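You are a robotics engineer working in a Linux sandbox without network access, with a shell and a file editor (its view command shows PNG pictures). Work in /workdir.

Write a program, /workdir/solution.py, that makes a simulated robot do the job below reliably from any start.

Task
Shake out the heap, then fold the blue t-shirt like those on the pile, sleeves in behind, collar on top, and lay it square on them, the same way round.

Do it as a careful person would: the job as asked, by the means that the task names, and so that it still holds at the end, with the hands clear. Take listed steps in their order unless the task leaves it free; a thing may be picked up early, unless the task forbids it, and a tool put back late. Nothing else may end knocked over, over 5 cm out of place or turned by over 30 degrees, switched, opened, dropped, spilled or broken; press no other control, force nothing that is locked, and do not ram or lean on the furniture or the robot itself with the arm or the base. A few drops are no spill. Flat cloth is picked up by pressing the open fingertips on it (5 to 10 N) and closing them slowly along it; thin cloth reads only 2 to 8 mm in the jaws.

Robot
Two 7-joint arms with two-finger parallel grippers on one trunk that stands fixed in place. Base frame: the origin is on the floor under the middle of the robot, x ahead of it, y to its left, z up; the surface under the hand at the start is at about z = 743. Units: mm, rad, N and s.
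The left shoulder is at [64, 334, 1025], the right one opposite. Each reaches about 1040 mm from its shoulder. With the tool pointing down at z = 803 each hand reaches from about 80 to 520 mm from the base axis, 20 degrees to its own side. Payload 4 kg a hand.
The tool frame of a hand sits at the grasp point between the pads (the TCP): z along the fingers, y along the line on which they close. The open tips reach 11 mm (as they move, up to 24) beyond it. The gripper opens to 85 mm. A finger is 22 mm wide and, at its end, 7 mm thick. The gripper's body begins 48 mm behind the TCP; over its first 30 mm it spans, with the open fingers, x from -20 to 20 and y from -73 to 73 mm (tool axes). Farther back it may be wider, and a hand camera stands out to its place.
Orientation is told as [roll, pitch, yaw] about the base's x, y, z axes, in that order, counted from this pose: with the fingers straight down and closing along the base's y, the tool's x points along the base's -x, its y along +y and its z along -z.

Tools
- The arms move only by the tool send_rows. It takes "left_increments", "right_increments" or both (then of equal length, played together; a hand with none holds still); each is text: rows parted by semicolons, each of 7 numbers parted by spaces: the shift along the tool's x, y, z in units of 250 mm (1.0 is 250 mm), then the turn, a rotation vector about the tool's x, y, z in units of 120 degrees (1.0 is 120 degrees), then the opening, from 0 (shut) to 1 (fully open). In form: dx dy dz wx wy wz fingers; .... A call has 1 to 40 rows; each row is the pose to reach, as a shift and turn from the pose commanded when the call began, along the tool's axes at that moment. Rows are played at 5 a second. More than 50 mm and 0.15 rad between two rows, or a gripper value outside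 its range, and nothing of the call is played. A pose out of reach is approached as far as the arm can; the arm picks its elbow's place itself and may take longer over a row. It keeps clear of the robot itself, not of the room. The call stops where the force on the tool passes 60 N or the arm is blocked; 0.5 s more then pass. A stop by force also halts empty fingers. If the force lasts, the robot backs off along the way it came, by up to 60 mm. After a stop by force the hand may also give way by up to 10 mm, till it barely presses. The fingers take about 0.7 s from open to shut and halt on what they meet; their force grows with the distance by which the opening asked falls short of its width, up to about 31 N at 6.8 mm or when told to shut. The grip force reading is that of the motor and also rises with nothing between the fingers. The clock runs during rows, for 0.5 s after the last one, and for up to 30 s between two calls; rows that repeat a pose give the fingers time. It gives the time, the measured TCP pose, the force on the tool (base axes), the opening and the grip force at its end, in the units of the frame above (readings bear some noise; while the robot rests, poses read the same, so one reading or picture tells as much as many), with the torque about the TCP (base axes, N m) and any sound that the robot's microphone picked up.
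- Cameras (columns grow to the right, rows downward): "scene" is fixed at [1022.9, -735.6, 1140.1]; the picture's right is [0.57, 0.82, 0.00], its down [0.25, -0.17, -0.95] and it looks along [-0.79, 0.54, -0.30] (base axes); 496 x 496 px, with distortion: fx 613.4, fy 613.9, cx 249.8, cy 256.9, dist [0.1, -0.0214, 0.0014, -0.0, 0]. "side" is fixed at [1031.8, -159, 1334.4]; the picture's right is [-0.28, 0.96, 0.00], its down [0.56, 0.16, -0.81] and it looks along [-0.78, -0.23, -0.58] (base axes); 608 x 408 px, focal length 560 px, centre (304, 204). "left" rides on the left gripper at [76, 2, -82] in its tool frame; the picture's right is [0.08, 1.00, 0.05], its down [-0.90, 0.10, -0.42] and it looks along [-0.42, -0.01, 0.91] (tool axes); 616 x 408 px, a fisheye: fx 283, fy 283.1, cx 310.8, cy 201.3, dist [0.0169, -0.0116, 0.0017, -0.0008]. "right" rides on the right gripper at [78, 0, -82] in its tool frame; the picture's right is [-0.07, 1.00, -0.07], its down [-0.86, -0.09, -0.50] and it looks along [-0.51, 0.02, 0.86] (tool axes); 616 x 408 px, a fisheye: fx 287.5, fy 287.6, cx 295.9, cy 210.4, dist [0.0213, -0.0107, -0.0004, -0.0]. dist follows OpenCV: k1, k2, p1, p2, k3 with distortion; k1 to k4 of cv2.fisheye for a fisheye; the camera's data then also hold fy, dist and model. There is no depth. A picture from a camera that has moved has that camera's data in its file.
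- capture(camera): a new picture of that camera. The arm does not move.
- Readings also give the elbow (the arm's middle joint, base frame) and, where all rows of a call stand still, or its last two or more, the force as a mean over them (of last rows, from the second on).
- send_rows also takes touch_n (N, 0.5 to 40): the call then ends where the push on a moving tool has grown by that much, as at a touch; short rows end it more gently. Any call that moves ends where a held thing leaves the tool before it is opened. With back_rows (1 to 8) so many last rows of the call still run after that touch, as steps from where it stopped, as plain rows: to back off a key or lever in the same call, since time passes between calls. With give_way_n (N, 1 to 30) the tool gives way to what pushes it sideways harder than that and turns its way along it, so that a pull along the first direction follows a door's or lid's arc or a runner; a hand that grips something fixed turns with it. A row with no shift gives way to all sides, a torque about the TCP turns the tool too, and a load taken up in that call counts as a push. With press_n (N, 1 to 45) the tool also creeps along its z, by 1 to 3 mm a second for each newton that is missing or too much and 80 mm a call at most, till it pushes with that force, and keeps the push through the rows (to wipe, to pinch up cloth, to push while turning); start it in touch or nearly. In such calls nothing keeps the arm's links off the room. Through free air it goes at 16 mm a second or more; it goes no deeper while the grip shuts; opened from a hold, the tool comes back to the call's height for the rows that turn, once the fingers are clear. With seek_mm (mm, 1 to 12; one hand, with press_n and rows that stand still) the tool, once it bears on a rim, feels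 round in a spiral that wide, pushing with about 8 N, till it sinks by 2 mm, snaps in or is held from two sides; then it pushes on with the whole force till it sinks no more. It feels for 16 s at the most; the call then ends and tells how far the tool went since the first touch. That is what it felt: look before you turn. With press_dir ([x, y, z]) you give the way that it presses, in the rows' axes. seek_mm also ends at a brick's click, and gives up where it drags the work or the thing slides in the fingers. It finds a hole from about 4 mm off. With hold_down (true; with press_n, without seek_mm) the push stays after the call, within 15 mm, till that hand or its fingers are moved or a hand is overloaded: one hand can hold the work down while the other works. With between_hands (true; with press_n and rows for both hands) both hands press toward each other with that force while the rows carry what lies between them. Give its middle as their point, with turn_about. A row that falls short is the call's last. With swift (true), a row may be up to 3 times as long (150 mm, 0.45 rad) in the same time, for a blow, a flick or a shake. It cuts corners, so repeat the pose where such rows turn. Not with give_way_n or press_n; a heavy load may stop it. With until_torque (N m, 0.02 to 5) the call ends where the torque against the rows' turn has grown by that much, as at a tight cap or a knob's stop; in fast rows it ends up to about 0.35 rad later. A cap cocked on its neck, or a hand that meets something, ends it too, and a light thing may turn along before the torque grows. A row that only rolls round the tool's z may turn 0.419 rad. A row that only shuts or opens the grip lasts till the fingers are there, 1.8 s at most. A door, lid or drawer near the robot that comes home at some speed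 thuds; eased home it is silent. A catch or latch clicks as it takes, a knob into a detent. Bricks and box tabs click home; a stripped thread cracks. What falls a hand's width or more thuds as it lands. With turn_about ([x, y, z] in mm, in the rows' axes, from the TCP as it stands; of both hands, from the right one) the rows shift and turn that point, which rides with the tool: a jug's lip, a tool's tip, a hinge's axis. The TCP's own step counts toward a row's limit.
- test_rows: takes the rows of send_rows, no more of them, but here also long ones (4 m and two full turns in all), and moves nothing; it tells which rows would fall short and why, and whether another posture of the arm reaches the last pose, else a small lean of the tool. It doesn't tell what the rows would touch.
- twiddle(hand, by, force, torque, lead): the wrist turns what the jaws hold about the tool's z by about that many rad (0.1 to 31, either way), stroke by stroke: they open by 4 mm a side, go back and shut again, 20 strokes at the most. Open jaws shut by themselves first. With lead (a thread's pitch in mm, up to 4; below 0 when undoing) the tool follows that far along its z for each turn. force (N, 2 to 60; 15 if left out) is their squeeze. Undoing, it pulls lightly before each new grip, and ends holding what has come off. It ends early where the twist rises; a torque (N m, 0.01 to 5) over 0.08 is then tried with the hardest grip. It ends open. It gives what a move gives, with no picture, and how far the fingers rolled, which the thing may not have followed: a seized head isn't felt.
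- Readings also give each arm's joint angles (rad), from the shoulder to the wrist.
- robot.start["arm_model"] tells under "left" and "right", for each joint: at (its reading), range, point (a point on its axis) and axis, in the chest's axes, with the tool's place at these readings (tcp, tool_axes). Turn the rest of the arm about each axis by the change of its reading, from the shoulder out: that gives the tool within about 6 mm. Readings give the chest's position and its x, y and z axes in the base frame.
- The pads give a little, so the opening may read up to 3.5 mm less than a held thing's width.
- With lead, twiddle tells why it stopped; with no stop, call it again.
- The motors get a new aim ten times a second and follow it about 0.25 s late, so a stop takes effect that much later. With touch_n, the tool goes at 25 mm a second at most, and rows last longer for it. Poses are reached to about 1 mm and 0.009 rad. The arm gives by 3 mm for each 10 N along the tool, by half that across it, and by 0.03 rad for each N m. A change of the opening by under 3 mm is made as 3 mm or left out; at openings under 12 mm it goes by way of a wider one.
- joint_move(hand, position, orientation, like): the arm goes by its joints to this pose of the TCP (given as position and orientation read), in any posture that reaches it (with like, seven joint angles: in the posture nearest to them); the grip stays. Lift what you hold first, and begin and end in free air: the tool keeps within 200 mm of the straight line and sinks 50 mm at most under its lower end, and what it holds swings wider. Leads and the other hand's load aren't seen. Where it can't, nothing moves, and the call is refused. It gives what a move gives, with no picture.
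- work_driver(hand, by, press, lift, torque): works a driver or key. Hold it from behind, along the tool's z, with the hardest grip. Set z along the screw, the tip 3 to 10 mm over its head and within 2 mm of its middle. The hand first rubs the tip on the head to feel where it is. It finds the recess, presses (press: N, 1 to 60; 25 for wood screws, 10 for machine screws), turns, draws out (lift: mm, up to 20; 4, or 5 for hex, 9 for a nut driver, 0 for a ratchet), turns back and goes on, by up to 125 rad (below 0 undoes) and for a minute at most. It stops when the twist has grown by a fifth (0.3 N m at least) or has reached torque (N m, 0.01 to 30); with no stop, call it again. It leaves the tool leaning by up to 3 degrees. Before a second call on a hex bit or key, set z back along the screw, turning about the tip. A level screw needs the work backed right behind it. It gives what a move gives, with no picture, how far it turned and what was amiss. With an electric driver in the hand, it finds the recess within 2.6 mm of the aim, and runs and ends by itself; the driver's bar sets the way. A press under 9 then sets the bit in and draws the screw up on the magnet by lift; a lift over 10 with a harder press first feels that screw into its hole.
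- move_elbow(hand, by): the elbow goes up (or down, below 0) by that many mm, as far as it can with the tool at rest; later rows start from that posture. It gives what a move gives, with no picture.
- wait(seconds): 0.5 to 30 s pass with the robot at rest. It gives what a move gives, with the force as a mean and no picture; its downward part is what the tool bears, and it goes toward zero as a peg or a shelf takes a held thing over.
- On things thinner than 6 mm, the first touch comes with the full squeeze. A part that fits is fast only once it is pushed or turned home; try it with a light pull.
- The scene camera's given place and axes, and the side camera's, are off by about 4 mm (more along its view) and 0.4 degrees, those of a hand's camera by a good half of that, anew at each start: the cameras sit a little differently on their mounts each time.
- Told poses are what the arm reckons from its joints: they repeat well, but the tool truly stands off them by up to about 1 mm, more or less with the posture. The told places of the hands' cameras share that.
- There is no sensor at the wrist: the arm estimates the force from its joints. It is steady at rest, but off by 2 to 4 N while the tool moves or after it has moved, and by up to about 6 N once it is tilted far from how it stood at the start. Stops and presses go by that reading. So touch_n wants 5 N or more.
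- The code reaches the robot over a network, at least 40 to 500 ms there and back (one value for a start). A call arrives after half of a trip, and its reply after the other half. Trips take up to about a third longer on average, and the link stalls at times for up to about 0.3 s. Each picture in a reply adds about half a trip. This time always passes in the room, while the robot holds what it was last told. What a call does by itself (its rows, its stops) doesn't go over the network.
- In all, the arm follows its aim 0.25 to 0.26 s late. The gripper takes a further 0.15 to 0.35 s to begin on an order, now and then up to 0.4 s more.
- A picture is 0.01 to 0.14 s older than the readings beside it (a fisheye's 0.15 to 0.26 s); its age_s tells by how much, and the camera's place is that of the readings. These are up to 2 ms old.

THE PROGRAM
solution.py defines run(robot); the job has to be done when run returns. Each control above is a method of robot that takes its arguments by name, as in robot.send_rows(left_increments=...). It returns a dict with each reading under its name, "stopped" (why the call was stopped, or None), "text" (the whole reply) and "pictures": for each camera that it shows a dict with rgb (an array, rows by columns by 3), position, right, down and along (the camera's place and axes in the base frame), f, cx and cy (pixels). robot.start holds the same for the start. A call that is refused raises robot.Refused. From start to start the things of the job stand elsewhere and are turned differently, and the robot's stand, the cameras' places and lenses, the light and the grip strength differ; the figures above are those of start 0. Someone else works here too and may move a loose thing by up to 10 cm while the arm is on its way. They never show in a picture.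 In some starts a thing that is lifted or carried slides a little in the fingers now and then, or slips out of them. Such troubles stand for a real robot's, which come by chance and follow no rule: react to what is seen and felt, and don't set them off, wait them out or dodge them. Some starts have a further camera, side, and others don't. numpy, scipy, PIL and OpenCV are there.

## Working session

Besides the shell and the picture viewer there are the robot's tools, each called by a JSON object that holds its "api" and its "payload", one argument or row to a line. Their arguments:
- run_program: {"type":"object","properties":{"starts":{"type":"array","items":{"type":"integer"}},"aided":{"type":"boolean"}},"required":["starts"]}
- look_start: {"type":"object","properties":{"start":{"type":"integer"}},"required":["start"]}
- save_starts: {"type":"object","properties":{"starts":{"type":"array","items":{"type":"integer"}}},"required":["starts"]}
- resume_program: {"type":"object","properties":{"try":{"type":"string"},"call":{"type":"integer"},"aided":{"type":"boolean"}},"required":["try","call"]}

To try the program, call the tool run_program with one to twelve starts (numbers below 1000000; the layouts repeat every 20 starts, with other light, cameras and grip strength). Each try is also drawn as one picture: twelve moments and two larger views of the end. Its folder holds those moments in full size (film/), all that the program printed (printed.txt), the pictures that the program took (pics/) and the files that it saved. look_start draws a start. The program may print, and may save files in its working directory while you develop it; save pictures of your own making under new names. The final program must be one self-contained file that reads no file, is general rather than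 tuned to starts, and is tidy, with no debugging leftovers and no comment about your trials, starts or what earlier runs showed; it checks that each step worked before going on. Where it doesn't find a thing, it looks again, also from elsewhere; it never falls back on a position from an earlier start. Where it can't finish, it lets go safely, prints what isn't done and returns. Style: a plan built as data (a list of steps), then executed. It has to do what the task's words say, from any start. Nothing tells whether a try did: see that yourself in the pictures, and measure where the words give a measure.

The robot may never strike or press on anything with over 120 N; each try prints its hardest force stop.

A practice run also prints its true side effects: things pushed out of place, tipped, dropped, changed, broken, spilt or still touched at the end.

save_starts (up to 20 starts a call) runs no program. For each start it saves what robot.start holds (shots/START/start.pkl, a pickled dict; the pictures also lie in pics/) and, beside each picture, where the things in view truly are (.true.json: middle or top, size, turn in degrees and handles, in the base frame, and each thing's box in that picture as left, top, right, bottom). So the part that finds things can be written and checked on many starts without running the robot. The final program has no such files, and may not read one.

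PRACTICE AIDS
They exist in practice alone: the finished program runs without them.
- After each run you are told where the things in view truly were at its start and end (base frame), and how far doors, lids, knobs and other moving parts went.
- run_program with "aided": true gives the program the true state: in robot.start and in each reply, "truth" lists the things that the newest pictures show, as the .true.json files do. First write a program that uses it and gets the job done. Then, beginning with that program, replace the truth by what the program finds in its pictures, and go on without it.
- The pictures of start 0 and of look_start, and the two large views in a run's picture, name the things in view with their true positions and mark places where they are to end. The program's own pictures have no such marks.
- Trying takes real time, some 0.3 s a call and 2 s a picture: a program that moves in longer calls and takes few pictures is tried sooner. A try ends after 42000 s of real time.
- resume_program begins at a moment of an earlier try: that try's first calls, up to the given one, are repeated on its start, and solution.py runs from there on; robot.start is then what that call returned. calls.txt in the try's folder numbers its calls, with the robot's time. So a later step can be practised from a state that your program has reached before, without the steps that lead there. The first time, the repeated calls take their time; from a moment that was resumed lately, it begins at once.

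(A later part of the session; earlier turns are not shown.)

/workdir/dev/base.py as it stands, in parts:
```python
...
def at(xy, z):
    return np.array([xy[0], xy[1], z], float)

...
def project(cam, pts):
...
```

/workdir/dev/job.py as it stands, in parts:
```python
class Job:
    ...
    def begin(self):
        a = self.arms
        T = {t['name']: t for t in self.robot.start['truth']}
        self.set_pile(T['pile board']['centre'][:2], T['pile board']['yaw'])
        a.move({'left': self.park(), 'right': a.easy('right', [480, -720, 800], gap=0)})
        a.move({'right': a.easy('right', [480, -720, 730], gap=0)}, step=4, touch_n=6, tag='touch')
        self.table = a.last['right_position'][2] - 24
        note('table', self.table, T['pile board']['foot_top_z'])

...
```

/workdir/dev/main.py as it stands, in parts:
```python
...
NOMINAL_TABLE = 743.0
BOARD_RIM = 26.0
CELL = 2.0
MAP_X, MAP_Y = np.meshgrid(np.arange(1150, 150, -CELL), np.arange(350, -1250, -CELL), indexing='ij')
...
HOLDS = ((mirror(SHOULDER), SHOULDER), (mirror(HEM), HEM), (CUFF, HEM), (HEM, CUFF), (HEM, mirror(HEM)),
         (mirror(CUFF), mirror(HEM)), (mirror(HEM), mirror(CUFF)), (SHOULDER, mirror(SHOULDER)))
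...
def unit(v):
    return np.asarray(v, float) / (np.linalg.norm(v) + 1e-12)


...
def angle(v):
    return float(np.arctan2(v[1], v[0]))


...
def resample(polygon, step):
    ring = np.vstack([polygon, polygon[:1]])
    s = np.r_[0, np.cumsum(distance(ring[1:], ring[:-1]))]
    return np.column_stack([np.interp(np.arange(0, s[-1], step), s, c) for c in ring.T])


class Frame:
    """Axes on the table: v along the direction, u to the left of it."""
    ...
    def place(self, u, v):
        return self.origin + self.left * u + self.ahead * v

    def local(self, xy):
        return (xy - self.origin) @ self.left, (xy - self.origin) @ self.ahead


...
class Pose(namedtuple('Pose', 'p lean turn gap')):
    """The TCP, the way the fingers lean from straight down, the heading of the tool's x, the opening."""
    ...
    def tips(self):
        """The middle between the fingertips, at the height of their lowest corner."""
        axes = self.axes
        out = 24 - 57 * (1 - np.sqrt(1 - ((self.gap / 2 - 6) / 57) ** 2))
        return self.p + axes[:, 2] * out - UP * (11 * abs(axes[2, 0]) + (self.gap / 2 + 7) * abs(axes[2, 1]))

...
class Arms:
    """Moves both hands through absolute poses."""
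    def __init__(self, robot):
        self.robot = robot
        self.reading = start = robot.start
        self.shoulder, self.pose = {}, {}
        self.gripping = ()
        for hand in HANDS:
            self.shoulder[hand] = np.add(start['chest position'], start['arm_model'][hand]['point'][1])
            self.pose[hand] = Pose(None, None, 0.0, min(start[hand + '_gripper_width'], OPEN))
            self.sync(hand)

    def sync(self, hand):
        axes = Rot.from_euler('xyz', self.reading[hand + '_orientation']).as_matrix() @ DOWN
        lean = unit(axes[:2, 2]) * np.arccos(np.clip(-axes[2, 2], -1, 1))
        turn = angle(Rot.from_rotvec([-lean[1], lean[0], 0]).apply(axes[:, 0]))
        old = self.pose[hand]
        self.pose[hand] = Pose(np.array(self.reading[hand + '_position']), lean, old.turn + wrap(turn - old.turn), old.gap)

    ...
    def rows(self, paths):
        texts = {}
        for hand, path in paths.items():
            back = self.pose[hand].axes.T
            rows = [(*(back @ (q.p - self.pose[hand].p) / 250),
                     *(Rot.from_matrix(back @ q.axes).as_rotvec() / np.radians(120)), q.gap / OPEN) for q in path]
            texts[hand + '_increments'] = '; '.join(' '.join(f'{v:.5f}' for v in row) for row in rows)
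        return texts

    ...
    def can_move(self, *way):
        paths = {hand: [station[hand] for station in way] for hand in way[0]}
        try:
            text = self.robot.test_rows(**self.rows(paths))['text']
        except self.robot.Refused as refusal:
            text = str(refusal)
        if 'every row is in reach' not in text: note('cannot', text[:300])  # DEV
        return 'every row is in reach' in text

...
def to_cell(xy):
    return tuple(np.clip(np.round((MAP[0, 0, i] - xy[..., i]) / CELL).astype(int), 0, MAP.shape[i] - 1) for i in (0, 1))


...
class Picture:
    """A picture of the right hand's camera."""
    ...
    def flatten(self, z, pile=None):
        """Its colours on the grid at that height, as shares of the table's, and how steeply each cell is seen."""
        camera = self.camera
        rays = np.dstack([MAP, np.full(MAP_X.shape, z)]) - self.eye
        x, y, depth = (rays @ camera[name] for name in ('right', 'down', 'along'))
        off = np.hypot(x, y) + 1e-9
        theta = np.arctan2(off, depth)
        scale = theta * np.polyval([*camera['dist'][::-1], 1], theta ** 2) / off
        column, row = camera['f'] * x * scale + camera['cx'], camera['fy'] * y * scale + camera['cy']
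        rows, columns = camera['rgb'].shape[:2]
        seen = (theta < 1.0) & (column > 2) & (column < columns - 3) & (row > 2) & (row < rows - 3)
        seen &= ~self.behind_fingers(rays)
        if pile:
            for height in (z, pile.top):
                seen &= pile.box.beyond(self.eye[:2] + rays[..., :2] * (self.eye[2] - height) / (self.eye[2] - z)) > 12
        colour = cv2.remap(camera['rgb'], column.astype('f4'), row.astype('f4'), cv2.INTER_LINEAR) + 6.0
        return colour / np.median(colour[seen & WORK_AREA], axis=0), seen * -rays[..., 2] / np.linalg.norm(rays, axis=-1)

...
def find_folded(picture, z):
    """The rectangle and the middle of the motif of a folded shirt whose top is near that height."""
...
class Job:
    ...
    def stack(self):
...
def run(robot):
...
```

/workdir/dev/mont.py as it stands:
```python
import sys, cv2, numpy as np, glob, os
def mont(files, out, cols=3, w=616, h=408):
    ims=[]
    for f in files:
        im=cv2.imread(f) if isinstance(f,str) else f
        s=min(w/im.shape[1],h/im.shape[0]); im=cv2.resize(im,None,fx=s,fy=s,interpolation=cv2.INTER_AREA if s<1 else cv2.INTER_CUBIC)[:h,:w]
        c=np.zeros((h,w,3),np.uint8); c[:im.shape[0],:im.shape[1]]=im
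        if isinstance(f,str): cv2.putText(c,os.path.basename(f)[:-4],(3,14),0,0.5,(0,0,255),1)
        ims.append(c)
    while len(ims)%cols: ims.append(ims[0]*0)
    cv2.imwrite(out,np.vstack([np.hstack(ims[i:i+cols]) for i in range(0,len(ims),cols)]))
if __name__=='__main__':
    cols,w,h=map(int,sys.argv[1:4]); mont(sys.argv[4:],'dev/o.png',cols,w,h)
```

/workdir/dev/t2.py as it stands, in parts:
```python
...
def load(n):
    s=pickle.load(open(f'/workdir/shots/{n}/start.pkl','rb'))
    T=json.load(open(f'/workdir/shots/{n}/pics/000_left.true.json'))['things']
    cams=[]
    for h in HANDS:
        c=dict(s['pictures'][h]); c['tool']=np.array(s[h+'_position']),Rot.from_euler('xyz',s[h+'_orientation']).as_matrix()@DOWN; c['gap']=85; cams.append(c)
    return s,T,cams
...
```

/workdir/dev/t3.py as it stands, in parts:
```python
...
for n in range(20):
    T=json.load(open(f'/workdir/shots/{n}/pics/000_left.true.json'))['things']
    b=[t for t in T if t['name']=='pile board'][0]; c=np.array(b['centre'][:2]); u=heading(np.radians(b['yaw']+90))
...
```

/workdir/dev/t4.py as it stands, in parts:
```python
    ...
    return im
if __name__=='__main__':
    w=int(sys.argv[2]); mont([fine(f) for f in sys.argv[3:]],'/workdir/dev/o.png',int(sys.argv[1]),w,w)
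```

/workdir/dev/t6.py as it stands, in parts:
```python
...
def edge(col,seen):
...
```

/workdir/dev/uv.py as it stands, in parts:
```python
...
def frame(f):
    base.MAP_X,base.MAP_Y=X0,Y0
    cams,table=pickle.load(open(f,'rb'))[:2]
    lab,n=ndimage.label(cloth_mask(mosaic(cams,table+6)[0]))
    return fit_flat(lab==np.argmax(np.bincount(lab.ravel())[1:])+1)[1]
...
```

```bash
        spot = home + heading(bearing) * np.clip(distance(spot, home) - 40, 340, 800)
        aside = arms.shoulder['left'][:2] + (400, -40)
        arms.move({'left': arms.reach('left', at(aside, self.table + 300), gap=OPEN),
                   'right': arms.reach('right', at(spot, self.table + 330), lean=heading(bearing) * 0.35, gap=OPEN)}, rest=1)
        return Picture(arms)

    def view_pile(self, spot, z):
        """Measures the folded shirt on top near a spot; the shift of its motif between two views gives its height."""
        pictures = [self.look(spot), self.look(spot - np.array([0, 160]))]
        views = [find_folded(picture, z) for picture in pictures]
        self.last_views = pictures  # DEV
        if not all(views):
            return None
        a, b = ((motif - picture.eye[:2]) / (z - picture.eye[2]) for (_, motif), picture in zip(views, pictures))
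        top = z + (views[1][1] - views[0][1]) @ (a - b) / ((a - b) @ (a - b))
        view = find_folded(pictures[0], top)
        if view: note('pile', view[0].origin, np.degrees(view[0].direction), view[0].width, view[0].length, top, np.array(view[0].local(view[1])))  # DEV
        return view and Pile(view[0], top, view[1])

    def check_pile(self):
        """Follows the pile if it has been moved, and tells whether its top is bare."""
        old = self.pile
        seen = self.view_pile(old.box.origin, old.top)
        if seen and distance(seen.box.origin, old.box.origin) > 30:
            seen = self.view_pile(seen.box.origin, old.top)
        bare = bool(seen) and max(abs(seen.top - old.top), abs(seen.box.width - old.box.width),
                                  abs(seen.box.length - old.box.length)) < 10
        if bare:
            self.pile = seen
        return bare

    def survey(self, expected, height=6.0):
        """Looks at the shirt until all of its outline has been seen from well above."""
        spots = [expected, *SEARCH_SPOTS]
        allowed = self.table_edge.local(MAP)[1] > -30
        off_board = (self.pile.box.beyond(MAP) > BOARD_RIM + 14) & (self.table_edge.local(MAP)[1] > 10)
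        views, shirt = [], None
        pictures = []  # DEV
        while spots and len(views) < 9:
            picture = self.look(spots.pop(0))
            views.append(picture.flatten(self.table + height, self.pile))
            pictures.append(picture)  # DEV
            colour, steep = mosaic(views)
            motif = ndimage.binary_dilation(is_motif(colour) & off_board, iterations=2)
            found = patches(ndimage.binary_fill_holes(is_blue(colour) | motif) & allowed, 3000)
            if found:
                shirt = Shirt(found[0], colour)
                outline = shirt.outline[self.pile.box.beyond(shirt.outline) > BOARD_RIM]
                quality = ndimage.minimum_filter(steep, 7)[to_cell(outline)]
                spots = []
                if len(outline) and quality.min() < 0.88:
                    worst = outline[np.argmin(quality)]
                    spots = [worst + unit(shirt.centre - worst) * 70]
        self.keep('map', pictures)  # DEV
        if not shirt:
            raise Setback('the shirt is not on the table')
        self.shirt = shirt
        return shirt

    def feel(self, spot, highest, lowest):
        """The height of what lies under a spot."""
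        def station(z):
            return {'right': self.arms.reach('right', at(spot, z))}
        self.arms.move(station(highest + 60), station(highest), rest=2)
        if not self.arms.move(station(lowest), step=4, touch_n=6):
            raise Setback('no surface was felt')
        height = self.arms.pose['right'].tips[2] - 0.3
        self.arms.move(station(height + 100))
        return height

    # Taking hold and laying down.

    def clear_of_pile(self, pose):
        ring = np.arange(12) * np.pi / 6
        x, y, z = pose.axes.T
        hull = np.vstack([pose.p - back * z + np.outer(np.cos(ring) * deep, x) + np.outer(np.sin(ring) * (wide + share * pose.gap), y)
                          for back, deep, wide, share in HAND_SECTIONS])
        away = self.pile.box.beyond(hull[:, :2])
        return not np.any((away < 15) & (hull[:, 2] < self.pile.top + 7) | (away < BOARD_RIM + 2) & (hull[:, 2] < self.table + 12))

    def grasp_pose(self, hand, spot, closing, gap, slack=1.57, swing=0.0, splay=0.0):
        """Both fingertips on the table, closing within slack of a direction, with room to swing the wrist later."""
        bearing = self.arms.bearing(hand, spot)
        middle = bearing - np.clip(swing / 2, -0.6, 0.6)
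        options = []
        for off in np.linspace(-slack, slack, 17):
            for turn in {centre + wrap(angle(closing) + np.pi / 2 + off - centre, np.pi) for centre in (bearing, middle)}:
                for tilt in np.arange(splay, 1.1, 0.04):
                    pose = Pose(np.zeros(3), heading(turn) * tilt, turn, gap)
                    pose = pose.shifted(at(spot, self.table) - pose.tips)
                    if self.arms.reaches(hand, pose):
                        if self.clear_of_pile(pose):
                            sideways = tilt * np.sin(turn - bearing)
                            wound = max(0, abs(turn + swing - bearing) - 2.0)
                            options.append((off ** 2 + tilt ** 2 + 6 * sideways ** 2 + 2 * wound ** 2, pose))
                        break
        if not options:
            raise Setback('the cloth cannot be reached')
        return min(options, key=lambda option: option[0])[1]

    def pair_poses(self, left, right):
        """Poses of both hands for two grips."""
        facing = facing_of(left[0], right[0])
        if abs(facing - 0.2) > 1.92 or distance(left[0], right[0]) < 160:
            raise Setback('the hands would be in each other\'s way')
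        poses = {hand: self.grasp_pose(hand, *grip, swing=FACING - facing) for hand, grip in zip(HANDS, (left, right))}
        if not self.arms.can_move(raised(poses, 70), poses):
            raise Setback('the arms would be in each other\'s way')
        note('pair', left[0], right[0], np.degrees(facing), *[(round(np.linalg.norm(q.lean), 2), round(q.turn, 2)) for q in poses.values()])  # DEV
        return poses

    def room_for(self, outline, length):
        """A frame, at the left hand's grip, in which an outline lies on free table and in that hand's reach."""
        axes = Frame((0, 0), FACING)
        grid = np.meshgrid(np.arange(NEAREST_X, 600, 5), self.pile.box.origin[1] - np.arange(100, 600, 5))
        spots = np.stack(grid, -1).reshape(-1, 2)
        cloth = spots[:, None] + outline @ np.array([axes.left, axes.ahead])
        room = np.minimum(self.pile.box.beyond(cloth) - BOARD_RIM, self.table_edge.local(cloth)[1] - 8).min(1)
        reach = np.maximum(*(distance(spots + axes.ahead * s, self.arms.shoulder['left'][:2]) for s in (0, length)))
        best = np.argmin((reach / 900) ** 12 + 0.5 * np.exp(-room / 20))
        note('room', spots[best], reach[best], room[best])  # DEV
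        return Frame(spots[best], FACING)

    def shake(self):
        poses = {hand: self.arms.pose[hand] for hand in self.arms.gripping}
        self.arms.play({hand: [pose.shifted(UP * -depth) for depth in (120, 0, 120, 0, 120, 0, 90, 90)]
                        for hand, pose in poses.items()}, swift=True)

    def trail(self):
        """Lifts and shakes what the right hand holds, and draws it out on the table, its lowest end to the left."""
        arms = self.arms
        track = self.room_for(resample(np.array([(60, -90), (60, 90), (-420, 90), (-420, -90)]), 20), 0)

        def station(u, height, tilt):
            spot = track.place(u, 0)
            return {'right': arms.reach('right', at(spot, self.table + height), lean=heading(arms.bearing('right', spot)) * tilt)}
        held = arms.pose['right']
        arms.move({'right': arms.reach('right', at(held.tips, max(held.tips[2], self.table + 200)), held.turn)}, station(-60, 640, 0.9))
        self.shake()
        arms.move(station(0, 480, 0.7), station(-440, 30, 0.1))
        arms.let_go('right')
        self.spreads = 0
        self.survey(track.place(-250, 0))

    def lay_out(self, poses, hold=None):
        """Lifts the shirt with both hands, pulls it taut, shakes it and lays it down toward the robot."""
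        arms = self.arms
        outline = hanging_outline(hold or HOLDS[1])
        length = outline[:, 1].max()
        track = self.room_for(outline, length - 25)
        arms.pinch(poses)
        pair = Pair(arms)

        def station(v, height, gap=0.0):
            return pair.at(track.place(-pair.width / 2, v), self.table + height, FACING, gap=gap)
        uncrossed = Frame(arms.pose['left'].tips[:2], min(pair.facing, 0.9))
        if pair.width > 340:
            length = 340
        arms.move(pair.at(uncrossed.place(-pair.width / 2, 0), self.table + 170, uncrossed.direction), station(length - 160, length + 160))
        if hold and hold[0][1] == SHOULDER[1]:
            pair.width = max(pair.width, 2 * SHOULDER[0]) + 6
        else:
            pair.width = min(pair.width + 160, 520)
            arms.move({'right': station(length - 160, length + 160)['right']}, step=8, touch_n=5)
            pair.width = distance(*(arms.pose[hand].tips for hand in HANDS)) - 14
        note('width', pair.width)  # DEV
        arms.move(station(length - 160, length + 160))
        self.shake()
        self.snap('scene')  # DEV
        arms.move(*[station(length + 15, length + 55)] * 3, station(185, 185), station(40, 24), station(0, 10))
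        arms.release(station(0, 10, 36), station(-8, 40, 36), station(-8, 100, 36))
        self.check_pile()
        self.survey(track.place(-pair.width / 2, length / 2))
        return track.origin

    def take_corner(self):
        """Pinches, with the right hand, the corner of the shirt that stands out farthest."""
        shirt = self.shirt
        for corner in sorted(shirt.corners(), key=lambda c: -distance(c, shirt.centre)):
            if self.table_edge.local(corner)[1] > 15:
                try:
                    pose = self.grasp_pose('right', *shirt.corner_grip(corner))
                except Setback:
                    continue
                return self.arms.pinch({'right': pose})
        inner = shirt.points[np.argmin(distance(shirt.points, shirt.centre))]
        return self.arms.pinch({'right': self.grasp_pose('right', inner, (0, 1), 60.0)})

    def take_off_pile(self):
        spot = self.pile.box.origin
        height = self.feel(spot, self.pile.top + 70, self.table - 5)
        self.arms.pinch({'right': self.arms.reach('right', at(spot, height), gap=50.0)})

    def put_down(self):
        """Lays down whatever is still held and lifts the hands clear."""
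        arms = self.arms
        arms.gripping = ()
        held = [hand for hand in HANDS if arms.holds(hand)]
        for hand in HANDS:
            if hand not in held[-1:]:
                arms.let_go(hand)
                aside = arms.shoulder[hand][:2] + ((400, -40) if hand == 'left' else (350, -450))
                arms.move({hand: arms.reach(hand, at(aside, self.table + 300), gap=OPEN)})
        if 'right' in held:
            arms.gripping = ('right',)
            self.trail()
        elif held:
            track = self.room_for(hanging_outline(HOLDS[1]), 380)
            arms.move(*({'left': arms.reach('left', at(track.place(-20, v), self.table + height))} for v, height in ((330, 480), (60, 30))))
            arms.let_go('left')

    # Choosing how to spread the shirt.

    def lies_ready(self, fit):
        """Whether the shirt is flat on its front, the collar near and both sleeves out."""
        shirt = self.shirt
        up = unit(fit.matrix[1])
        self.body = Frame(np.array([0, 400, 1]) @ fit.matrix - up * 400, angle(up))
        u, _ = self.body.local(shirt.points)
        note('fit', self.count, fit.misfit, shirt.openness, shirt.face_up, np.degrees(angle(-up)), u.min(), u.max(), np.linalg.norm(fit.matrix[:2], axis=1) * 100)  # DEV
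        return (fit.misfit < 4.5 and shirt.openness > 0.9 and not shirt.face_up
                and abs(wrap(angle(-up) - FACING)) < 0.25 and min(-u.min(), u.max()) > 210)

    def candidate_grips(self, fit, last_grip):
        """Pairs of grips, the most promising first, each with its hold if the pattern is recognised."""
        shirt = self.shirt
        if fit.misfit < 10 and shirt.openness > 0.73:
            for hold in HOLDS:
                try:
                    yield [shirt.pattern_grip(fit, point) for point in hold], hold
                except Setback:
                    continue
        if self.spreads > 4:
            return
        corners = [c for c in shirt.corners() if self.table_edge.local(c)[1] > 10]
        pairs = [sorted(pair, key=lambda c: distance(c, last_grip)) for pair in combinations(corners, 2)]
        if self.spreads == 0:
            pairs = sorted((p for p in pairs if distance(*p) > 280), key=lambda p: -distance(*p))
        elif self.spreads == 3:
            pairs.sort(key=lambda p: -(p[0] + p[1]) @ heading(FACING))
        else:
            pairs.sort(key=lambda p: 2 * distance(p[0], last_grip) + abs(distance(*p) - 290) + 100 * abs(wrap(angle(p[1] - p[0]) - FACING)))
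        for pair in pairs[:4]:
            for ends in (pair, pair[::-1]):
                yield [shirt.corner_grip(corner) for corner in ends], None

    # Folding.

    def fold_over(self, grip, start, end, outward, height):
        """Pinches the cloth with the right hand, draws it flat to start and lays it over to end."""
        arms = self.arms
        arms.pinch({'right': self.grasp_pose('right', *grip, slack=0.5)})
        held = arms.pose['right']
        radius = distance(start, end) / 2
        swing = -1.7 * wrap(held.turn + np.pi / 2 - angle(outward), np.pi)
        way = []
        for t in np.linspace(0, 1, max(5, int(radius / 16)) + 1):
            spot = start + (end - start) * (1 - np.cos(np.pi * t)) / 2
            z = self.table + 0.5 * radius * np.sin(np.pi * t) + 12 + t * (height - 12)
            way.append({'right': arms.reach('right', at(spot, z), held.turn + swing * t, held.lean + outward * 0.5 * t)})
        arms.move(*way)
        opened = arms.pose['right']._replace(gap=40.0)
        arms.release({'right': opened}, {'right': opened.shifted(at(outward * -20, 70))})
        self.survey(self.body.place(0, 215))

    def narrow_pair(self, spots, closing, gap):
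        """Poses for both hands close together, the left one leaning away from the right."""
        spots = sorted(spots, key=lambda spot: -spot[1])
        return {hand: self.grasp_pose(hand, spot, closing, gap, slack=0.2, splay=splay)
                for hand, spot, splay in zip(HANDS, spots, (0.45, 0.0))}

    def stroke(self, start, length):
        """Smooths the top layer of the stacked shirt toward its collar with the shut fingers of both hands."""
        box = self.pile.box

        def station(v, height):
            return {hand: self.arms.reach(hand, at(box.place(u, v), self.pile.top + height), box.direction - np.pi / 2, box.left * lean)
                    for hand, u, lean in zip(HANDS, (72, -72), (-0.5, 0.0))}
        self.arms.move(station(start - 10, 140), station(start - 10, 50))
        self.arms.move(station(start, 13), station(start + length, 10), step=15)
        self.arms.move(station(start + length + 15, 40), station(start + length + 15, 130))

    # The steps of the plan.

    def look_around(self):
        pictures = []
        for spot in SEARCH_SPOTS:
            pictures.append(self.look(spot))
            view = len(pictures) > 2 and find_folded(pictures[-1], self.table + 40)
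            rough = view and self.view_pile(view[0].origin, self.table + 40)
            self.pile = rough and self.view_pile(rough.box.origin, rough.top)
            if self.pile:
                break
        else:
            raise Setback('no pile of folded shirts was found')
        self.keep('all', pictures + self.last_views)  # DEV
        colour, steep = mosaic([picture.flatten(self.table) for picture in pictures])
        cloth = is_blue(colour) & WORK_AREA
        self.table_edge = find_table_edge(colour, steep) or Frame((MAP_X[cloth].min() - 40, 0), 0.0)
        bare = (ndimage.distance_transform_edt(~cloth & (steep > 0.7)) * CELL > 100) & (self.table_edge.local(MAP)[1] > 80)
        if not bare.any():
            raise Setback('there is no free place on the table')
        spots = MAP[bare]
        self.table = self.feel(spots[np.argmin(distance(spots, SEARCH_SPOTS[1]))], NOMINAL_TABLE + 30, NOMINAL_TABLE - 40)
        note('table', self.table, self.table_edge.origin, self.table_edge.direction)  # DEV

    def shake_out(self):
        bare = self.check_pile()
        try:
            self.survey(SEARCH_SPOTS[1], height=12)
            self.take_corner()
        except Setback:
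            if bare or self.arms.gripping:
                raise
            self.take_off_pile()
        self.trail()

    def spread(self):
        last_grip = self.arms.shoulder['left'][:2]
        for _ in range(12):
            fit = self.shirt.fit()
            if self.lies_ready(fit):
                return
            for grips, hold in self.candidate_grips(fit, last_grip):
                try:
                    poses = self.pair_poses(*grips)
                except Setback:
                    continue
                note('HOLD', hold and HOLDS.index(hold), self.spreads)  # DEV
                last_grip = self.lay_out(poses, hold)
                self.spreads = 1 if hold else self.spreads + 1
                break
            else:
                note('HOLD trail')  # DEV
                self.take_corner()
                self.trail()
                last_grip = self.arms.shoulder['left'][:2]
        raise Setback('the shirt does not come to lie flat')

    def fold_side(self, side, height):
        body, half = self.body, self.pile.box.width / 2
        outward = body.left * side
        cloth = self.shirt.points
        corner = cloth[np.argmax(cloth @ (outward - body.ahead * 0.1))]
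        sleeve = unit(corner - body.place(side * SEAM[0], SEAM[1]))
        cuff = self.shirt.edge_point(corner + across(sleeve) * side * 22, sleeve)
        self.fold_over((cuff - sleeve * 23, sleeve, 30.0), body.place(side * 208, 328),
                       body.place(side * (2 * half - 200), 332), outward, height)
        stations = np.arange(30, 391, 40)
        note('side', side, self.shirt.half_widths(body, side, stations))  # DEV
        for _ in range(2):
            u, v = body.local(self.shirt.points)
            corner = np.argmax(np.where(v < 80, side * u - 0.3 * v, -np.inf))
            over = side * u[corner] - half
            if over < 5:
                break
            spot = body.place(u[corner], v[corner] + 20)
            self.fold_over((spot - outward * 3, outward, 34.0), spot - outward * 18, spot - outward * (2 * over + 12), outward, 16)
            note('hem', over, self.shirt.half_widths(body, side, stations))  # DEV
        over = self.shirt.half_widths(body, side, stations) - half
        if over.max() > 16 or over[stations > 200].min() < -20:
            raise Setback('a side is not folded straight')

    def fold_hem(self):
        arms, body, shirt = self.arms, self.body, self.shirt
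        left, right = (shirt.half_widths(body, side, (50, 230, 300, 375)) for side in (1, -1))
        middle = (left - right) / 2
        apart = np.clip((left[0] + right[0]) / 2 - 16, 64, 72)
        spots = [shirt.edge_point(body.place(middle[0] + side * apart, 10), -body.ahead) + body.ahead * 23 for side in (1, -1)]
        self.collar = np.mean([shirt.edge_point(body.place(middle[1:].mean() + u, 405), body.ahead) for u in (-25, 25)], axis=0)
        arms.pinch(self.narrow_pair(spots, body.ahead, 32.0))
        pair = Pair(arms)
        start, end, facing = pair.centre + body.ahead * 16, self.collar - body.ahead * 70, angle(-body.ahead)
        arms.move(*(pair.at(start + (end - start) * (1 - np.cos(np.pi * t)) / 2 + (pair.centre - start) * (1 - t) ** 3,
                            self.table + 0.4 * distance(start, end) * np.sin(np.pi * t) + 35 * t,
                            pair.facing + wrap(facing - pair.facing) * t) for t in np.linspace(0.1, 1, 10)))
        arms.release(pair.at(end, self.table + 35, facing, gap=40), pair.at(end + body.ahead * 10, self.table + 100, facing, gap=40))
        packet = Box(self.survey(body.place(0, 320), height=14).outline, body.direction)
        note('packet', np.array(body.local(packet.origin)), np.degrees(wrap(packet.direction - body.direction)), packet.width, packet.length, np.array(body.local(self.collar)))  # DEV
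        if abs(packet.width - self.pile.box.width) > 25 or abs(packet.length - self.pile.box.length) > 28:
            raise Setback('the folded shirt is not the size of the others')

    def stack(self):
        arms, body = self.arms, self.body
        self.check_pile()
        box, top = self.pile.box, self.pile.top
        u, v = body.local(self.shirt.points)
        grip = body.local(self.collar)[1] - 29
        hang = grip - 27 - np.percentile(v, 1)
        poses = self.narrow_pair([body.place(u.mean() + side * 70, grip) for side in (1, -1)], body.ahead, 54.0)
        arms.pinch({hand: arms.reach(hand, q.tips, q.turn, q.lean - body.ahead * 0.08, q.gap) for hand, q in poses.items()},
                   toward=-body.ahead)
        pair = Pair(arms)
        fold = -(v.max() - np.percentile(v, 1)) / 2 - 20
        note('stack', hang, fold)  # DEV

        def station(ahead, height, pitch=0.0, gap=0.0):
            return pair.at(box.place(0, fold + ahead), top + height, box.direction, pitch, gap)
        arms.move(pair.at(pair.centre - body.ahead * 50, self.table + 90, pair.facing),
                  pair.at(pair.centre - body.ahead * 130, self.table + hang + 100, pair.facing),
                  station(10, hang + 45), step=30, rest=5)
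        self.snap('scene')  # DEV
        arms.move(station(14, hang - 3), station(hang, 35, -0.3), step=20)
        arms.release(station(hang, 31, -0.3, 30), station(hang + 60, 37, -0.3, 30), station(hang + 60, 130, -0.3, 30), step=25)

    def square(self):
        box = self.pile.box
        wanted = box.local(self.pile.motif)[1] - 3
        for strokes_left in (3, 2, 1, 0):
            seen = self.view_pile(box.origin, self.pile.top + 40)
            self.keep('top', self.last_views); self.snap('side', 'scene')  # DEV
            if not seen or seen.top < self.pile.top + 12:
                raise Setback('the shirt does not lie on the pile')
            u, v = box.local(seen.motif)
            note('motif', u, v, wanted, np.array(box.local(seen.box.origin)), np.degrees(wrap(seen.box.direction - box.direction, np.pi / 2)))  # DEV
            if wanted - v < 9 or not strokes_left:
                break
            self.stroke(v + 65, min(wanted - v, 45) + 5)
        if max(abs(u), abs(v - wanted)) > 22:
            raise Setback('the shirt does not lie square on the pile')


def hanging_outline(hold):
    """The outline that a shirt laid out from a hold will have, counted from the left hand's grip."""
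    outline = resample(PATTERN, 15)
    if hold[0][1] == hold[1][1] == HEM[1]:
        outline[:, 0] = np.clip(outline[:, 0], -185, 185)
    u, v = Frame(hold[0], angle(np.subtract(*hold)) - np.pi / 2).local(outline)
    return np.column_stack([u + (0 if hold[0][1] == SHOULDER[1] else 15), v * np.sign(v.mean()) - 22])


# What is to be done, by which action with which arguments, and to which step a setback leads back.
Step = namedtuple('Step', 'what action arguments back_to')
PLAN = [
    Step('find the pile and the table', Job.look_around, (), 0),
    Step('shake out the heap', Job.shake_out, (), 1),
    Step('spread the shirt on its front', Job.spread, (), 1),
    Step('fold in the first sleeve', Job.fold_side, (-1, 17), 1),
    Step('fold in the second sleeve', Job.fold_side, (1, 25), 1),
    Step('fold the hem up to the collar', Job.fold_hem, (), 1),
    Step('turn the shirt over onto the pile', Job.stack, (), 1),
    Step('smooth it and see that it lies square', Job.square, (), 1),
]
MOST_SETBACKS = 8
MOST_SETBACKS = 1  # DEV


def run(robot):
    job = Job(robot)
    index = setbacks = 0
    while index < len(PLAN):
        step = PLAN[index]
        note('STEP', step.what)  # DEV
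        try:
            step.action(job, *step.arguments)
            index += 1
        except (Setback, robot.Refused) as trouble:
            print(f'Could not {step.what}: {trouble}.')
            note('SETBACK', trouble); job.snap('scene', 'side')  # DEV
            for _ in range(3):
                try:
                    job.put_down()
                    break
                except (Setback, robot.Refused) as more:
                    print(f'While letting go: {more}.')
            setbacks += 1
            if setbacks >= MOST_SETBACKS:
                print('Not done: ' + '; '.join(rest.what for rest in PLAN[index:]) + '.')
                return
            index = step.back_to
    print('The shirt lies folded on the pile.')
E
cat > dev/mk.sh <<'E'
cd /workdir
if [ "$1" = final ]; then grep -v '# DEV$' dev/main.py | cat -s > /tmp/s.py; grep -v '# DEV$' dev/main.py > solution.py; else cat dev/main.py $1 > solution.py; fi
python3 -m py_compile solution.py
E
sh dev/mk.sh
```

```text
the commanded pose now lies on the row's li
```

```bash
cd /workdir; cat > dev/real.py <<'E'
"""Helpers that feed saved pictures to main.py."""
import sys,pickle,json,os; sys.path.insert(0,'/workdir/dev')
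import main
from main import *
main.note=lambda *a: None
def pic(c):
    p=Picture.__new__(Picture); p.camera=c; p.eye=np.array(c['position']); pos,R=c['tool']
    lean=unit(R[:2,2])*np.arccos(np.clip(-R[2,2],-1,1)); turn=angle(Rot.from_rotvec([-lean[1],lean[0],0]).apply(R[:,0]))
    p.tool=Pose(np.array(pos),lean,turn,c['gap']); p.truth=c.get('truth'); return p
def pics(f):
    cams,table=pickle.load(open(f,'rb'))[:2]; return [pic(c) for c in cams],table
if __name__=='__main__':
    from t2 import load
    for n in range(20):
        s,T,cams=load(n); t=[t for t in T if t['name'].startswith('folded')][0]
        r=find_folded(pic(cams[0]),t['foot_top_z'][1])
        print(n,r and (r[0].origin-t['centre'][:2],round(np.degrees(r[0].direction)-t['yaw']-90,1),round(r[0].width),round(r[0].length),np.array(r[0].local(r[1]))))
E
python3 dev/real.py
cat > dev/fake.py <<'E'
"""Kinematic stand-in with drawn pictures and a scripted cloth: catches crashes and unreachable poses."""
import pickle, json, numpy as np, sys, os, importlib.util, inspect, cv2
from scipy.spatial.transform import Rotation as Rot
sp=importlib.util.spec_from_file_location('sol','/workdir/solution.py'); m=importlib.util.module_from_spec(sp); sp.loader.exec_module(m)
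D=np.diag([-1.,1,-1])
class Fake:
    class Refused(Exception): pass
    def __init__(s,n=0):
        s.start=pickle.load(open(f'/workdir/shots/{n}/start.pkl','rb')); s.n=n
        T={t['name']:t for t in json.load(open(f'/workdir/shots/{n}/pics/000_left.true.json'))['things'][::-1]}
        s.cur=dict(s.start); s.table=T['pile board']['foot_top_z'][0]
        s.pile=m.Frame(T['pile board']['centre'][:2],np.radians(T['pile board']['yaw']+90))
        s.edge=[(290,0),(277,0),(320,.05),(345,.11),(280,0),(320,.02),(260,-.08),(370,.11),(240,-.1),(300,.04),(255,-.09),(295,-.05),(360,.11),(250,-.12),(335,.03),(365,.12),(385,.13),(350,.11),(310,.05),(310,0)][n]
        s.poly=np.array([(-80,-90),(90,-70),(70,90),(-70,70)])+s.pile.origin+(0,-330); s.motif=None; s.top=49; s.kv=-5
        c=s.start['pictures']['right']; p,R=s.tool('right'); s.mount={k:R.T@(np.array(c[k])-(p if k=='position' else 0)) for k in('position','right','down','along')}
        v,u=np.indices(c['rgb'].shape[:2]); x,y=(u-c['cx'])/c['f'],(v-c['cy'])/c['fy']; r=np.hypot(x,y)+1e-9; th=r
        for _ in range(5): th=r/np.polyval([*c['dist'][::-1],1],th**2)
        s.rays=np.dstack([x/r*np.sin(th),y/r*np.sin(th),np.cos(th)])
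    def tool(s,h): return np.array(s.cur[h+'_position']),Rot.from_euler('xyz',s.cur[h+'_orientation']).as_matrix()@D
    def test_rows(s,**kw): return {'text':'every row is in reach'}
    def send_rows(s,swift=False,touch_n=None,**kw):
        s.cur=dict(s.cur); s.cur['stopped']=None; lens=set()
        for h in ('left','right'):
            t=kw.get(h+'_increments')
            if not t: continue
            rows=np.array([[float(v) for v in r.split()] for r in t.split(';')]); assert len(rows)<=40; lens.add(len(rows)); assert 0<=rows[:,6].min() and rows[:,6].max()<=1
            p,R=p0,R0=s.tool(h)
            for r in rows:
                q=p0+R0@r[:3]*250; Q=R0@Rot.from_rotvec(r[3:6]*np.radians(120)).as_matrix()
                k=3 if swift else 1
                assert np.linalg.norm(q-p)<=50*k and Rot.from_matrix(R.T@Q).magnitude()<=0.15*k,(h,np.linalg.norm(q-p),Rot.from_matrix(R.T@Q).magnitude())
                p,R=q,Q
                if touch_n and (p[2]<s.table+24 or p[2]>1000 and np.linalg.norm(p-p0)>25):
                    s.cur['stopped']='the force on the tool changed by as much as was asked'; p[2]=max(p[2],s.table+24); break
            s.cur[h+'_position']=list(p); s.cur[h+'_orientation']=list(Rot.from_matrix(R@D).as_euler('xyz')); s.cur[h+'_gripper_width']=round(max(4,r[6]*85),1)
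        assert len(lens)==1
        s.cur['clock']+=len(rows)*.2+.7
        return s.cur
    def capture(s,camera):
        if camera!='right': return s.cur
        c=dict(s.start['pictures']['right']); p,R=s.tool('right')
        for k,v in s.mount.items(): c[k]=R@v+(p if k=='position' else 0)
        d=s.rays@np.array([c['right'],c['down'],c['along']]); e=c['position']
        on=lambda z: e[:2]+d[...,:2]*((z-e[2])/np.minimum(d[...,2],-1e-3))[...,None]
        im=np.zeros(d.shape,'u1')+np.array((150,145,130),'u1'); P=on(s.table); im[P[...,0]<s.edge[0]+(-500-P[...,1])*s.edge[1]]=220
        def rect(f,z,w,l,col,v0=0): u,v=f.local(on(s.table+z)); im[(abs(u)<w/2)&(abs(v-v0)<l/2)]=col
        rect(s.pile,8,230,280,(170,120,80))
        if s.poly is not None:
            g=cv2.fillPoly(np.zeros(m.MAP_X.shape,'u1'),[np.column_stack(m.to_cell(s.poly)[::-1])],1); im[g[m.to_cell(on(s.table+6))]>0]=(50,100,170)
            if s.motif is not None: rect(m.Frame(s.motif,0),6,50,50,(240,120,40))
        rect(s.pile,s.top,189,229,(50,100,170)); rect(s.pile,s.top,50,50,(240,120,40),s.kv); rect(s.pile,s.top,6,40,(200,200,220),s.kv-70)
        return dict(s.cur,pictures={'right':c})
def play(n):
    f=Fake(n); real=m.Job.survey; rel=m.Arms.release; st=m.Job.stroke; last={}
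    def release(a,*w,**k):
        last.update({h:a.pose[h].tips[:2] for h in m.HANDS})
        if inspect.stack()[1].function=='stack': f.poly=None; f.top=90; f.kv=-40
        return rel(a,*w,**k)
    def stroke(j,a,b): f.kv+=b-5; st(j,a,b)
    def survey(j,*a,**k):
        fr=inspect.stack()[1]; L=fr.frame.f_locals
        if fr.function=='trail': t=m.Frame(last['right'],m.FACING); f.poly=np.array([t.place(*q) for q in((-20,0),(150,70),(370,70),(400,-60),(150,-70))]); f.motif=None
        if fr.function=='lay_out':
            t=m.Frame(last['left'],m.FACING); hold=L['hold'] or (m.HOLDS[[1,4,3,6,5,7,1][n%7]] if j.spreads else None)
            if hold:
                u,v=m.Frame(hold[0],m.angle(np.subtract(*hold))-np.pi/2).local(np.vstack([m.PATTERN,m.MOTIF])); k_=np.sign(v.mean())
                W=np.array([t.place(x+(0 if hold[0][1]==399 else 15),y*k_-22) for x,y in zip(u,v)]); f.poly=W[:-1]; f.motif=W[-1] if k_>0 else None
            else: f.poly=np.array([t.place(*q) for q in((15,-15),(-130,270),(-330,140),(-440,-10))])
        if fr.function in('fold_over','fold_hem'):
            u,v=j.body.local(m.resample(f.poly,10))
            if fr.function=='fold_hem': v=np.maximum(v,212)
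            else: k_=np.sign(L['outward']@j.body.left); u=k_*np.minimum(k_*u,np.where((v<60)&(L['height']==25),125,95))
            f.poly=np.array([j.body.place(*q) for q in zip(u,v)])
        return real(j,*a,**k)
    m.Job.survey=survey; m.Arms.release=release; m.Job.stroke=stroke
    m.run(f); m.Job.survey=real; m.Arms.release=rel; m.Job.stroke=st
if __name__=='__main__':
    for n in map(int,sys.argv[1:]):
        os.system(f'rm -rf /tmp/fk/{n}'); os.makedirs(f'/tmp/fk/{n}'); os.chdir(f'/tmp/fk/{n}'); print(n,end=' '); play(n)
E
time python3 dev/fake.py 0; cat /tmp/fk/0/log.txt | grep -v '^  '
```

```text
0 (array([-4.4,  2. ]), np.float64(-0.6), 176, 210, array([  1.1, -18.7]))
1 (array([-4.4, -1.5]), np.float64(0.5), 174, 209, array([  2. , -17.8]))
2 (array([-13.3,   3.1]), np.float64(1.4), 171, 214, array([  2.2, -12.8]))
3 (array([-15.5,  -4.1]), np.float64(0.1), 182, 209, array([ -1.7, -12.5]))
4 (array([-11.8,  -3.1]), np.float64(0.3), 176, 216, array([  1.7, -13.2]))
5 (array([-12. ,   1.5]), np.float64(0.4), 175, 209, array([  0.5, -15.5]))
6 (array([-7.7, -0.5]), np.float64(-0.4), 174, 209, array([  1. , -16.5]))
7 (array([-9.5, -1.6]), np.float64(0.4), 177, 209, array([  2.6, -18.3]))
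8 (array([-17.9,  -1.5]), np.float64(0.2), 177, 210, array([ -0.6, -12.4]))
9 (array([-21.1,   0.1]), np.float64(0.7), 173, 214, array([  2.1, -11.9]))
10 (array([-3.7, -4. ]), np.float64(1.3), 173, 210, array([  3.2, -18.4]))
11 (array([-3. ,  2.7]), np.float64(-0.4), 176, 210, array([  0.4, -17.8]))
12 (array([-12.3,  -3.1]), np.float64(1.9), 172, 218, array([  3.1, -12.3]))
13 (array([-9.8,  3.7]), np.float64(0.2), 181, 211, array([ -0.3, -15.2]))
14 (array([-20.6,  -0.8]), np.float64(0.2), 179, 205, array([ -1.8, -12.9]))
15 (array([-6. ,  1.1]), np.float64(1.1), 171, 208, array([  1.8, -16.1]))
16 (array([-15.9,   5.2]), np.float64(-0.0), 174, 210, array([  0.9, -14. ]))
17 (array([-15.6,  -1. ]), np.float64(0.8), 171, 210, array([  2.7, -13.6]))
18 (array([-10.5,  -2. ]), np.float64(0.9), 175, 209, array([  1.3, -16.5]))
19 (array([-15.1,  -0.4]), np.float64(0.4), 173, 214, array([  1.3, -12.9]))
0 Could not find the pile and the table: no pile of folded shirts was found.
Not done: find the pile and the table; shake out the heap; spread the shirt on its front; fold in the first sleeve; fold in the second sleeve; fold the hem up to the collar; turn the shirt over onto the pile; smooth it and see that it lies square.
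STEP find the pile and the table
SETBACK no pile of folded shirts was found
real	0m0.946s
user	0m0.983s
sys	0m0.173s
```

```bash
cd /workdir; cat > /tmp/a.py <<'E'
import sys; sys.path.insert(0,'/workdir/dev')
from real import *
from t2 import load
import base
from mont import mont
ims=[]
for n in (0,1,6):
    s,T,cams=load(n); c=cams[0]; im=cv2.resize(c['rgb'][...,::-1],None,fx=2,fy=2,interpolation=cv2.INTER_CUBIC)
    for t in T:
        if t['name']=='blue t-shirt': continue
        f=Frame(t['centre'][:2],np.radians(t['yaw']+90)); w,l,_=t['size']
        P=np.array([at(f.place(a*w/2,b*l/2),t['foot_top_z'][1]) for a,b in((1,1),(1,-1),(-1,-1),(-1,1))])
        u,v,_=base.project(c,P)
        for q in zip(u,v): cv2.circle(im,(int(q[0]*2),int(q[1]*2)),3,(0,0,255),-1)
    x=int(u.mean()*2); ims.append(im[:620,x-310:x+310])
mont(ims,'dev/o.png',3,620,620)
E
python3 /tmp/a.py
```

```text
(no output)
```

View /workdir/dev/o.png

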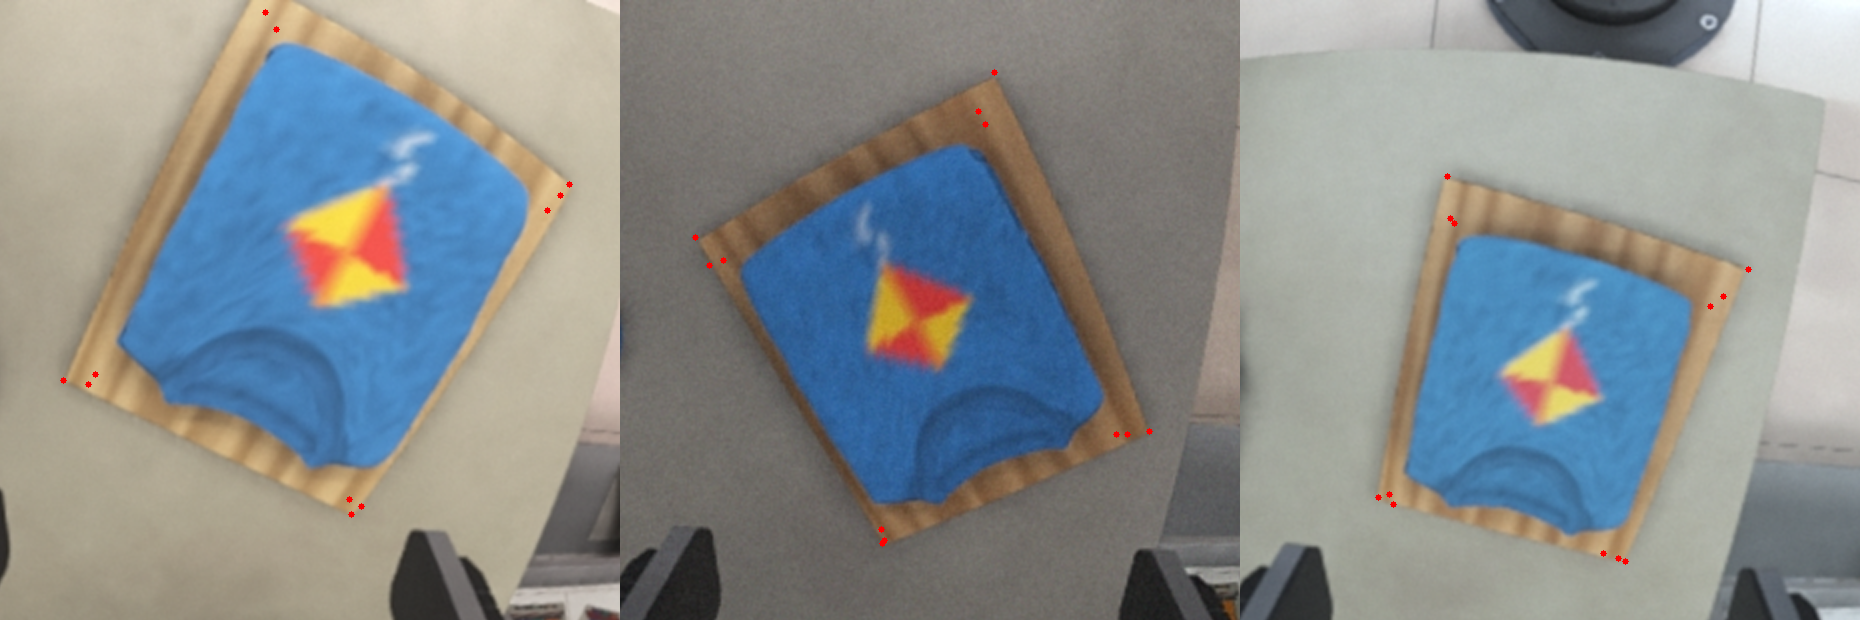

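```bash
cd /workdir; cat > dev/sub.py <<'E'
def sub(*pairs,f='/workdir/dev/main.py'):
    s=open(f).read()
    for a,b in zip(pairs[::2],pairs[1::2]):
        assert s.count(a)==1,(s.count(a),a)
        s=s.replace(a,b)
    open(f,'w').write(s)
E
cd dev; python3 - <<'E'
from sub import sub
sub("BOARD_RIM = 26.0","BOARD_RIM = 33.0","(self.eye[2] - z)) > 12","(self.eye[2] - z)) > 16","(away < 15) & (hull[:, 2] < self.pile.top + 7)","(away < 20) & (hull[:, 2] < self.pile.top + 9)",
"body, half = self.body, self.pile.box.width / 2","body, half = self.body, self.pile.box.width / 2 + 4","box.local(self.pile.motif)[1] - 3","box.local(self.pile.motif)[1] + 2")
sub("        return dict(s.cur,pictures={'right':c})","        return dict(s.cur,pictures={'right':dict(c,rgb=im)})",f='fake.py')
E
cd ..; sh dev/mk.sh; time python3 dev/fake.py 0; cat /tmp/fk/0/log.txt | grep -v '^  '
```

```text
0 The shirt lies folded on the pile.
STEP find the pile and the table
pile [524.9 -48. ] -21.97 187.94 227.99 791.73 [ 0.1 -4.9]
pile [525. -48.] -22.01 187.97 227.66 792.04 [ 0.  -4.9]
table 743.02 [ 290. -500.] -0.00
STEP shake out the heap
pile [525. -48.] -22.05 187.52 227.71 792.38 [ 0.  -4.8]
room [ 450. -318.] 757.64 43.29
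STEP spread the shirt on its front
fit 3 21.21 0.31 False 117.52 -70.55 70.21 [44.5 84.8]
pair [ 433.6 -389.4] [ 660.  -703.6] 35.76 (np.float64(0.32), np.float64(-0.83)) (np.float64(0.0), np.float64(-1.09))
HOLD None 0
room [ 355. -443.] 864.62 17.74
width 404.61
pile [525. -48.] -22.07 187.94 227.72 792.11 [-0.  -4.9]
fit 4 20.12 0.51 False 89.11 -182.57 135.39 [83.2 84.1]
pair [ 351.8 -448.3] [ 640.7 -441.5] 91.33 (np.float64(0.4), np.float64(-0.89)) (np.float64(0.0), np.float64(0.74))
HOLD None 1
room [ 355. -443.] 864.61 17.73
width 307.10
pile [525.  -47.9] -22.07 187.79 227.72 792.19 [-0.2 -4.9]
fit 5 0.85 1.01 True -151.51 -245.14 246.16 [100.1 100.1]
pair [ 688.7 -275.6] [ 805.5 -490.1] 28.58 (np.float64(0.52), np.float64(-0.88)) (np.float64(0.2), np.float64(-0.88))
HOLD 0 2
room [ 355.  -437.9] 850.65 31.75
width 250.28
pile [524.9 -48. ] -21.97 187.60 227.70 792.53 [ 0.  -4.8]
fit 6 0.76 1.01 False 28.54 -245.31 246.95 [100.1  99.9]
STEP fold in the first sleeve
side -1 [95.9 95.4 96.  96.  95.9 96.  96.1 96.7 96.5 96.6]
STEP fold in the second sleeve
side 1 [126.1 124.5  95.8  95.7  95.8  95.9  95.2  95.8  95.7  95.5]
hem 25.20 [95.4 96.1 95.5 95.4 95.5 95.4 95.4 95.6 95.7 95.5]
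STEP fold the hem up to the collar
packet [ -0.3 321.9] -0.17 187.99 216.95 [ -0.3 427. ]
STEP turn the shirt over onto the pile
pile [525. -48.] -22.01 187.97 227.66 792.16 [ 0.  -4.9]
stack 155.48 -127.67
STEP smooth it and see that it lies square
pile [525. -48.] -21.99 188.54 228.52 833.13 [ -0.1 -40. ]
motif -0.11 -40.01 -2.93 [-0. -0.] 0.02
pile [525. -48.] -21.99 188.54 228.53 833.01 [ 0.  -2.9]
motif -0.04 -2.94 -2.93 [-0. -0.] 0.02
real	0m8.798s
user	0m8.272s
sys	0m0.812s
```

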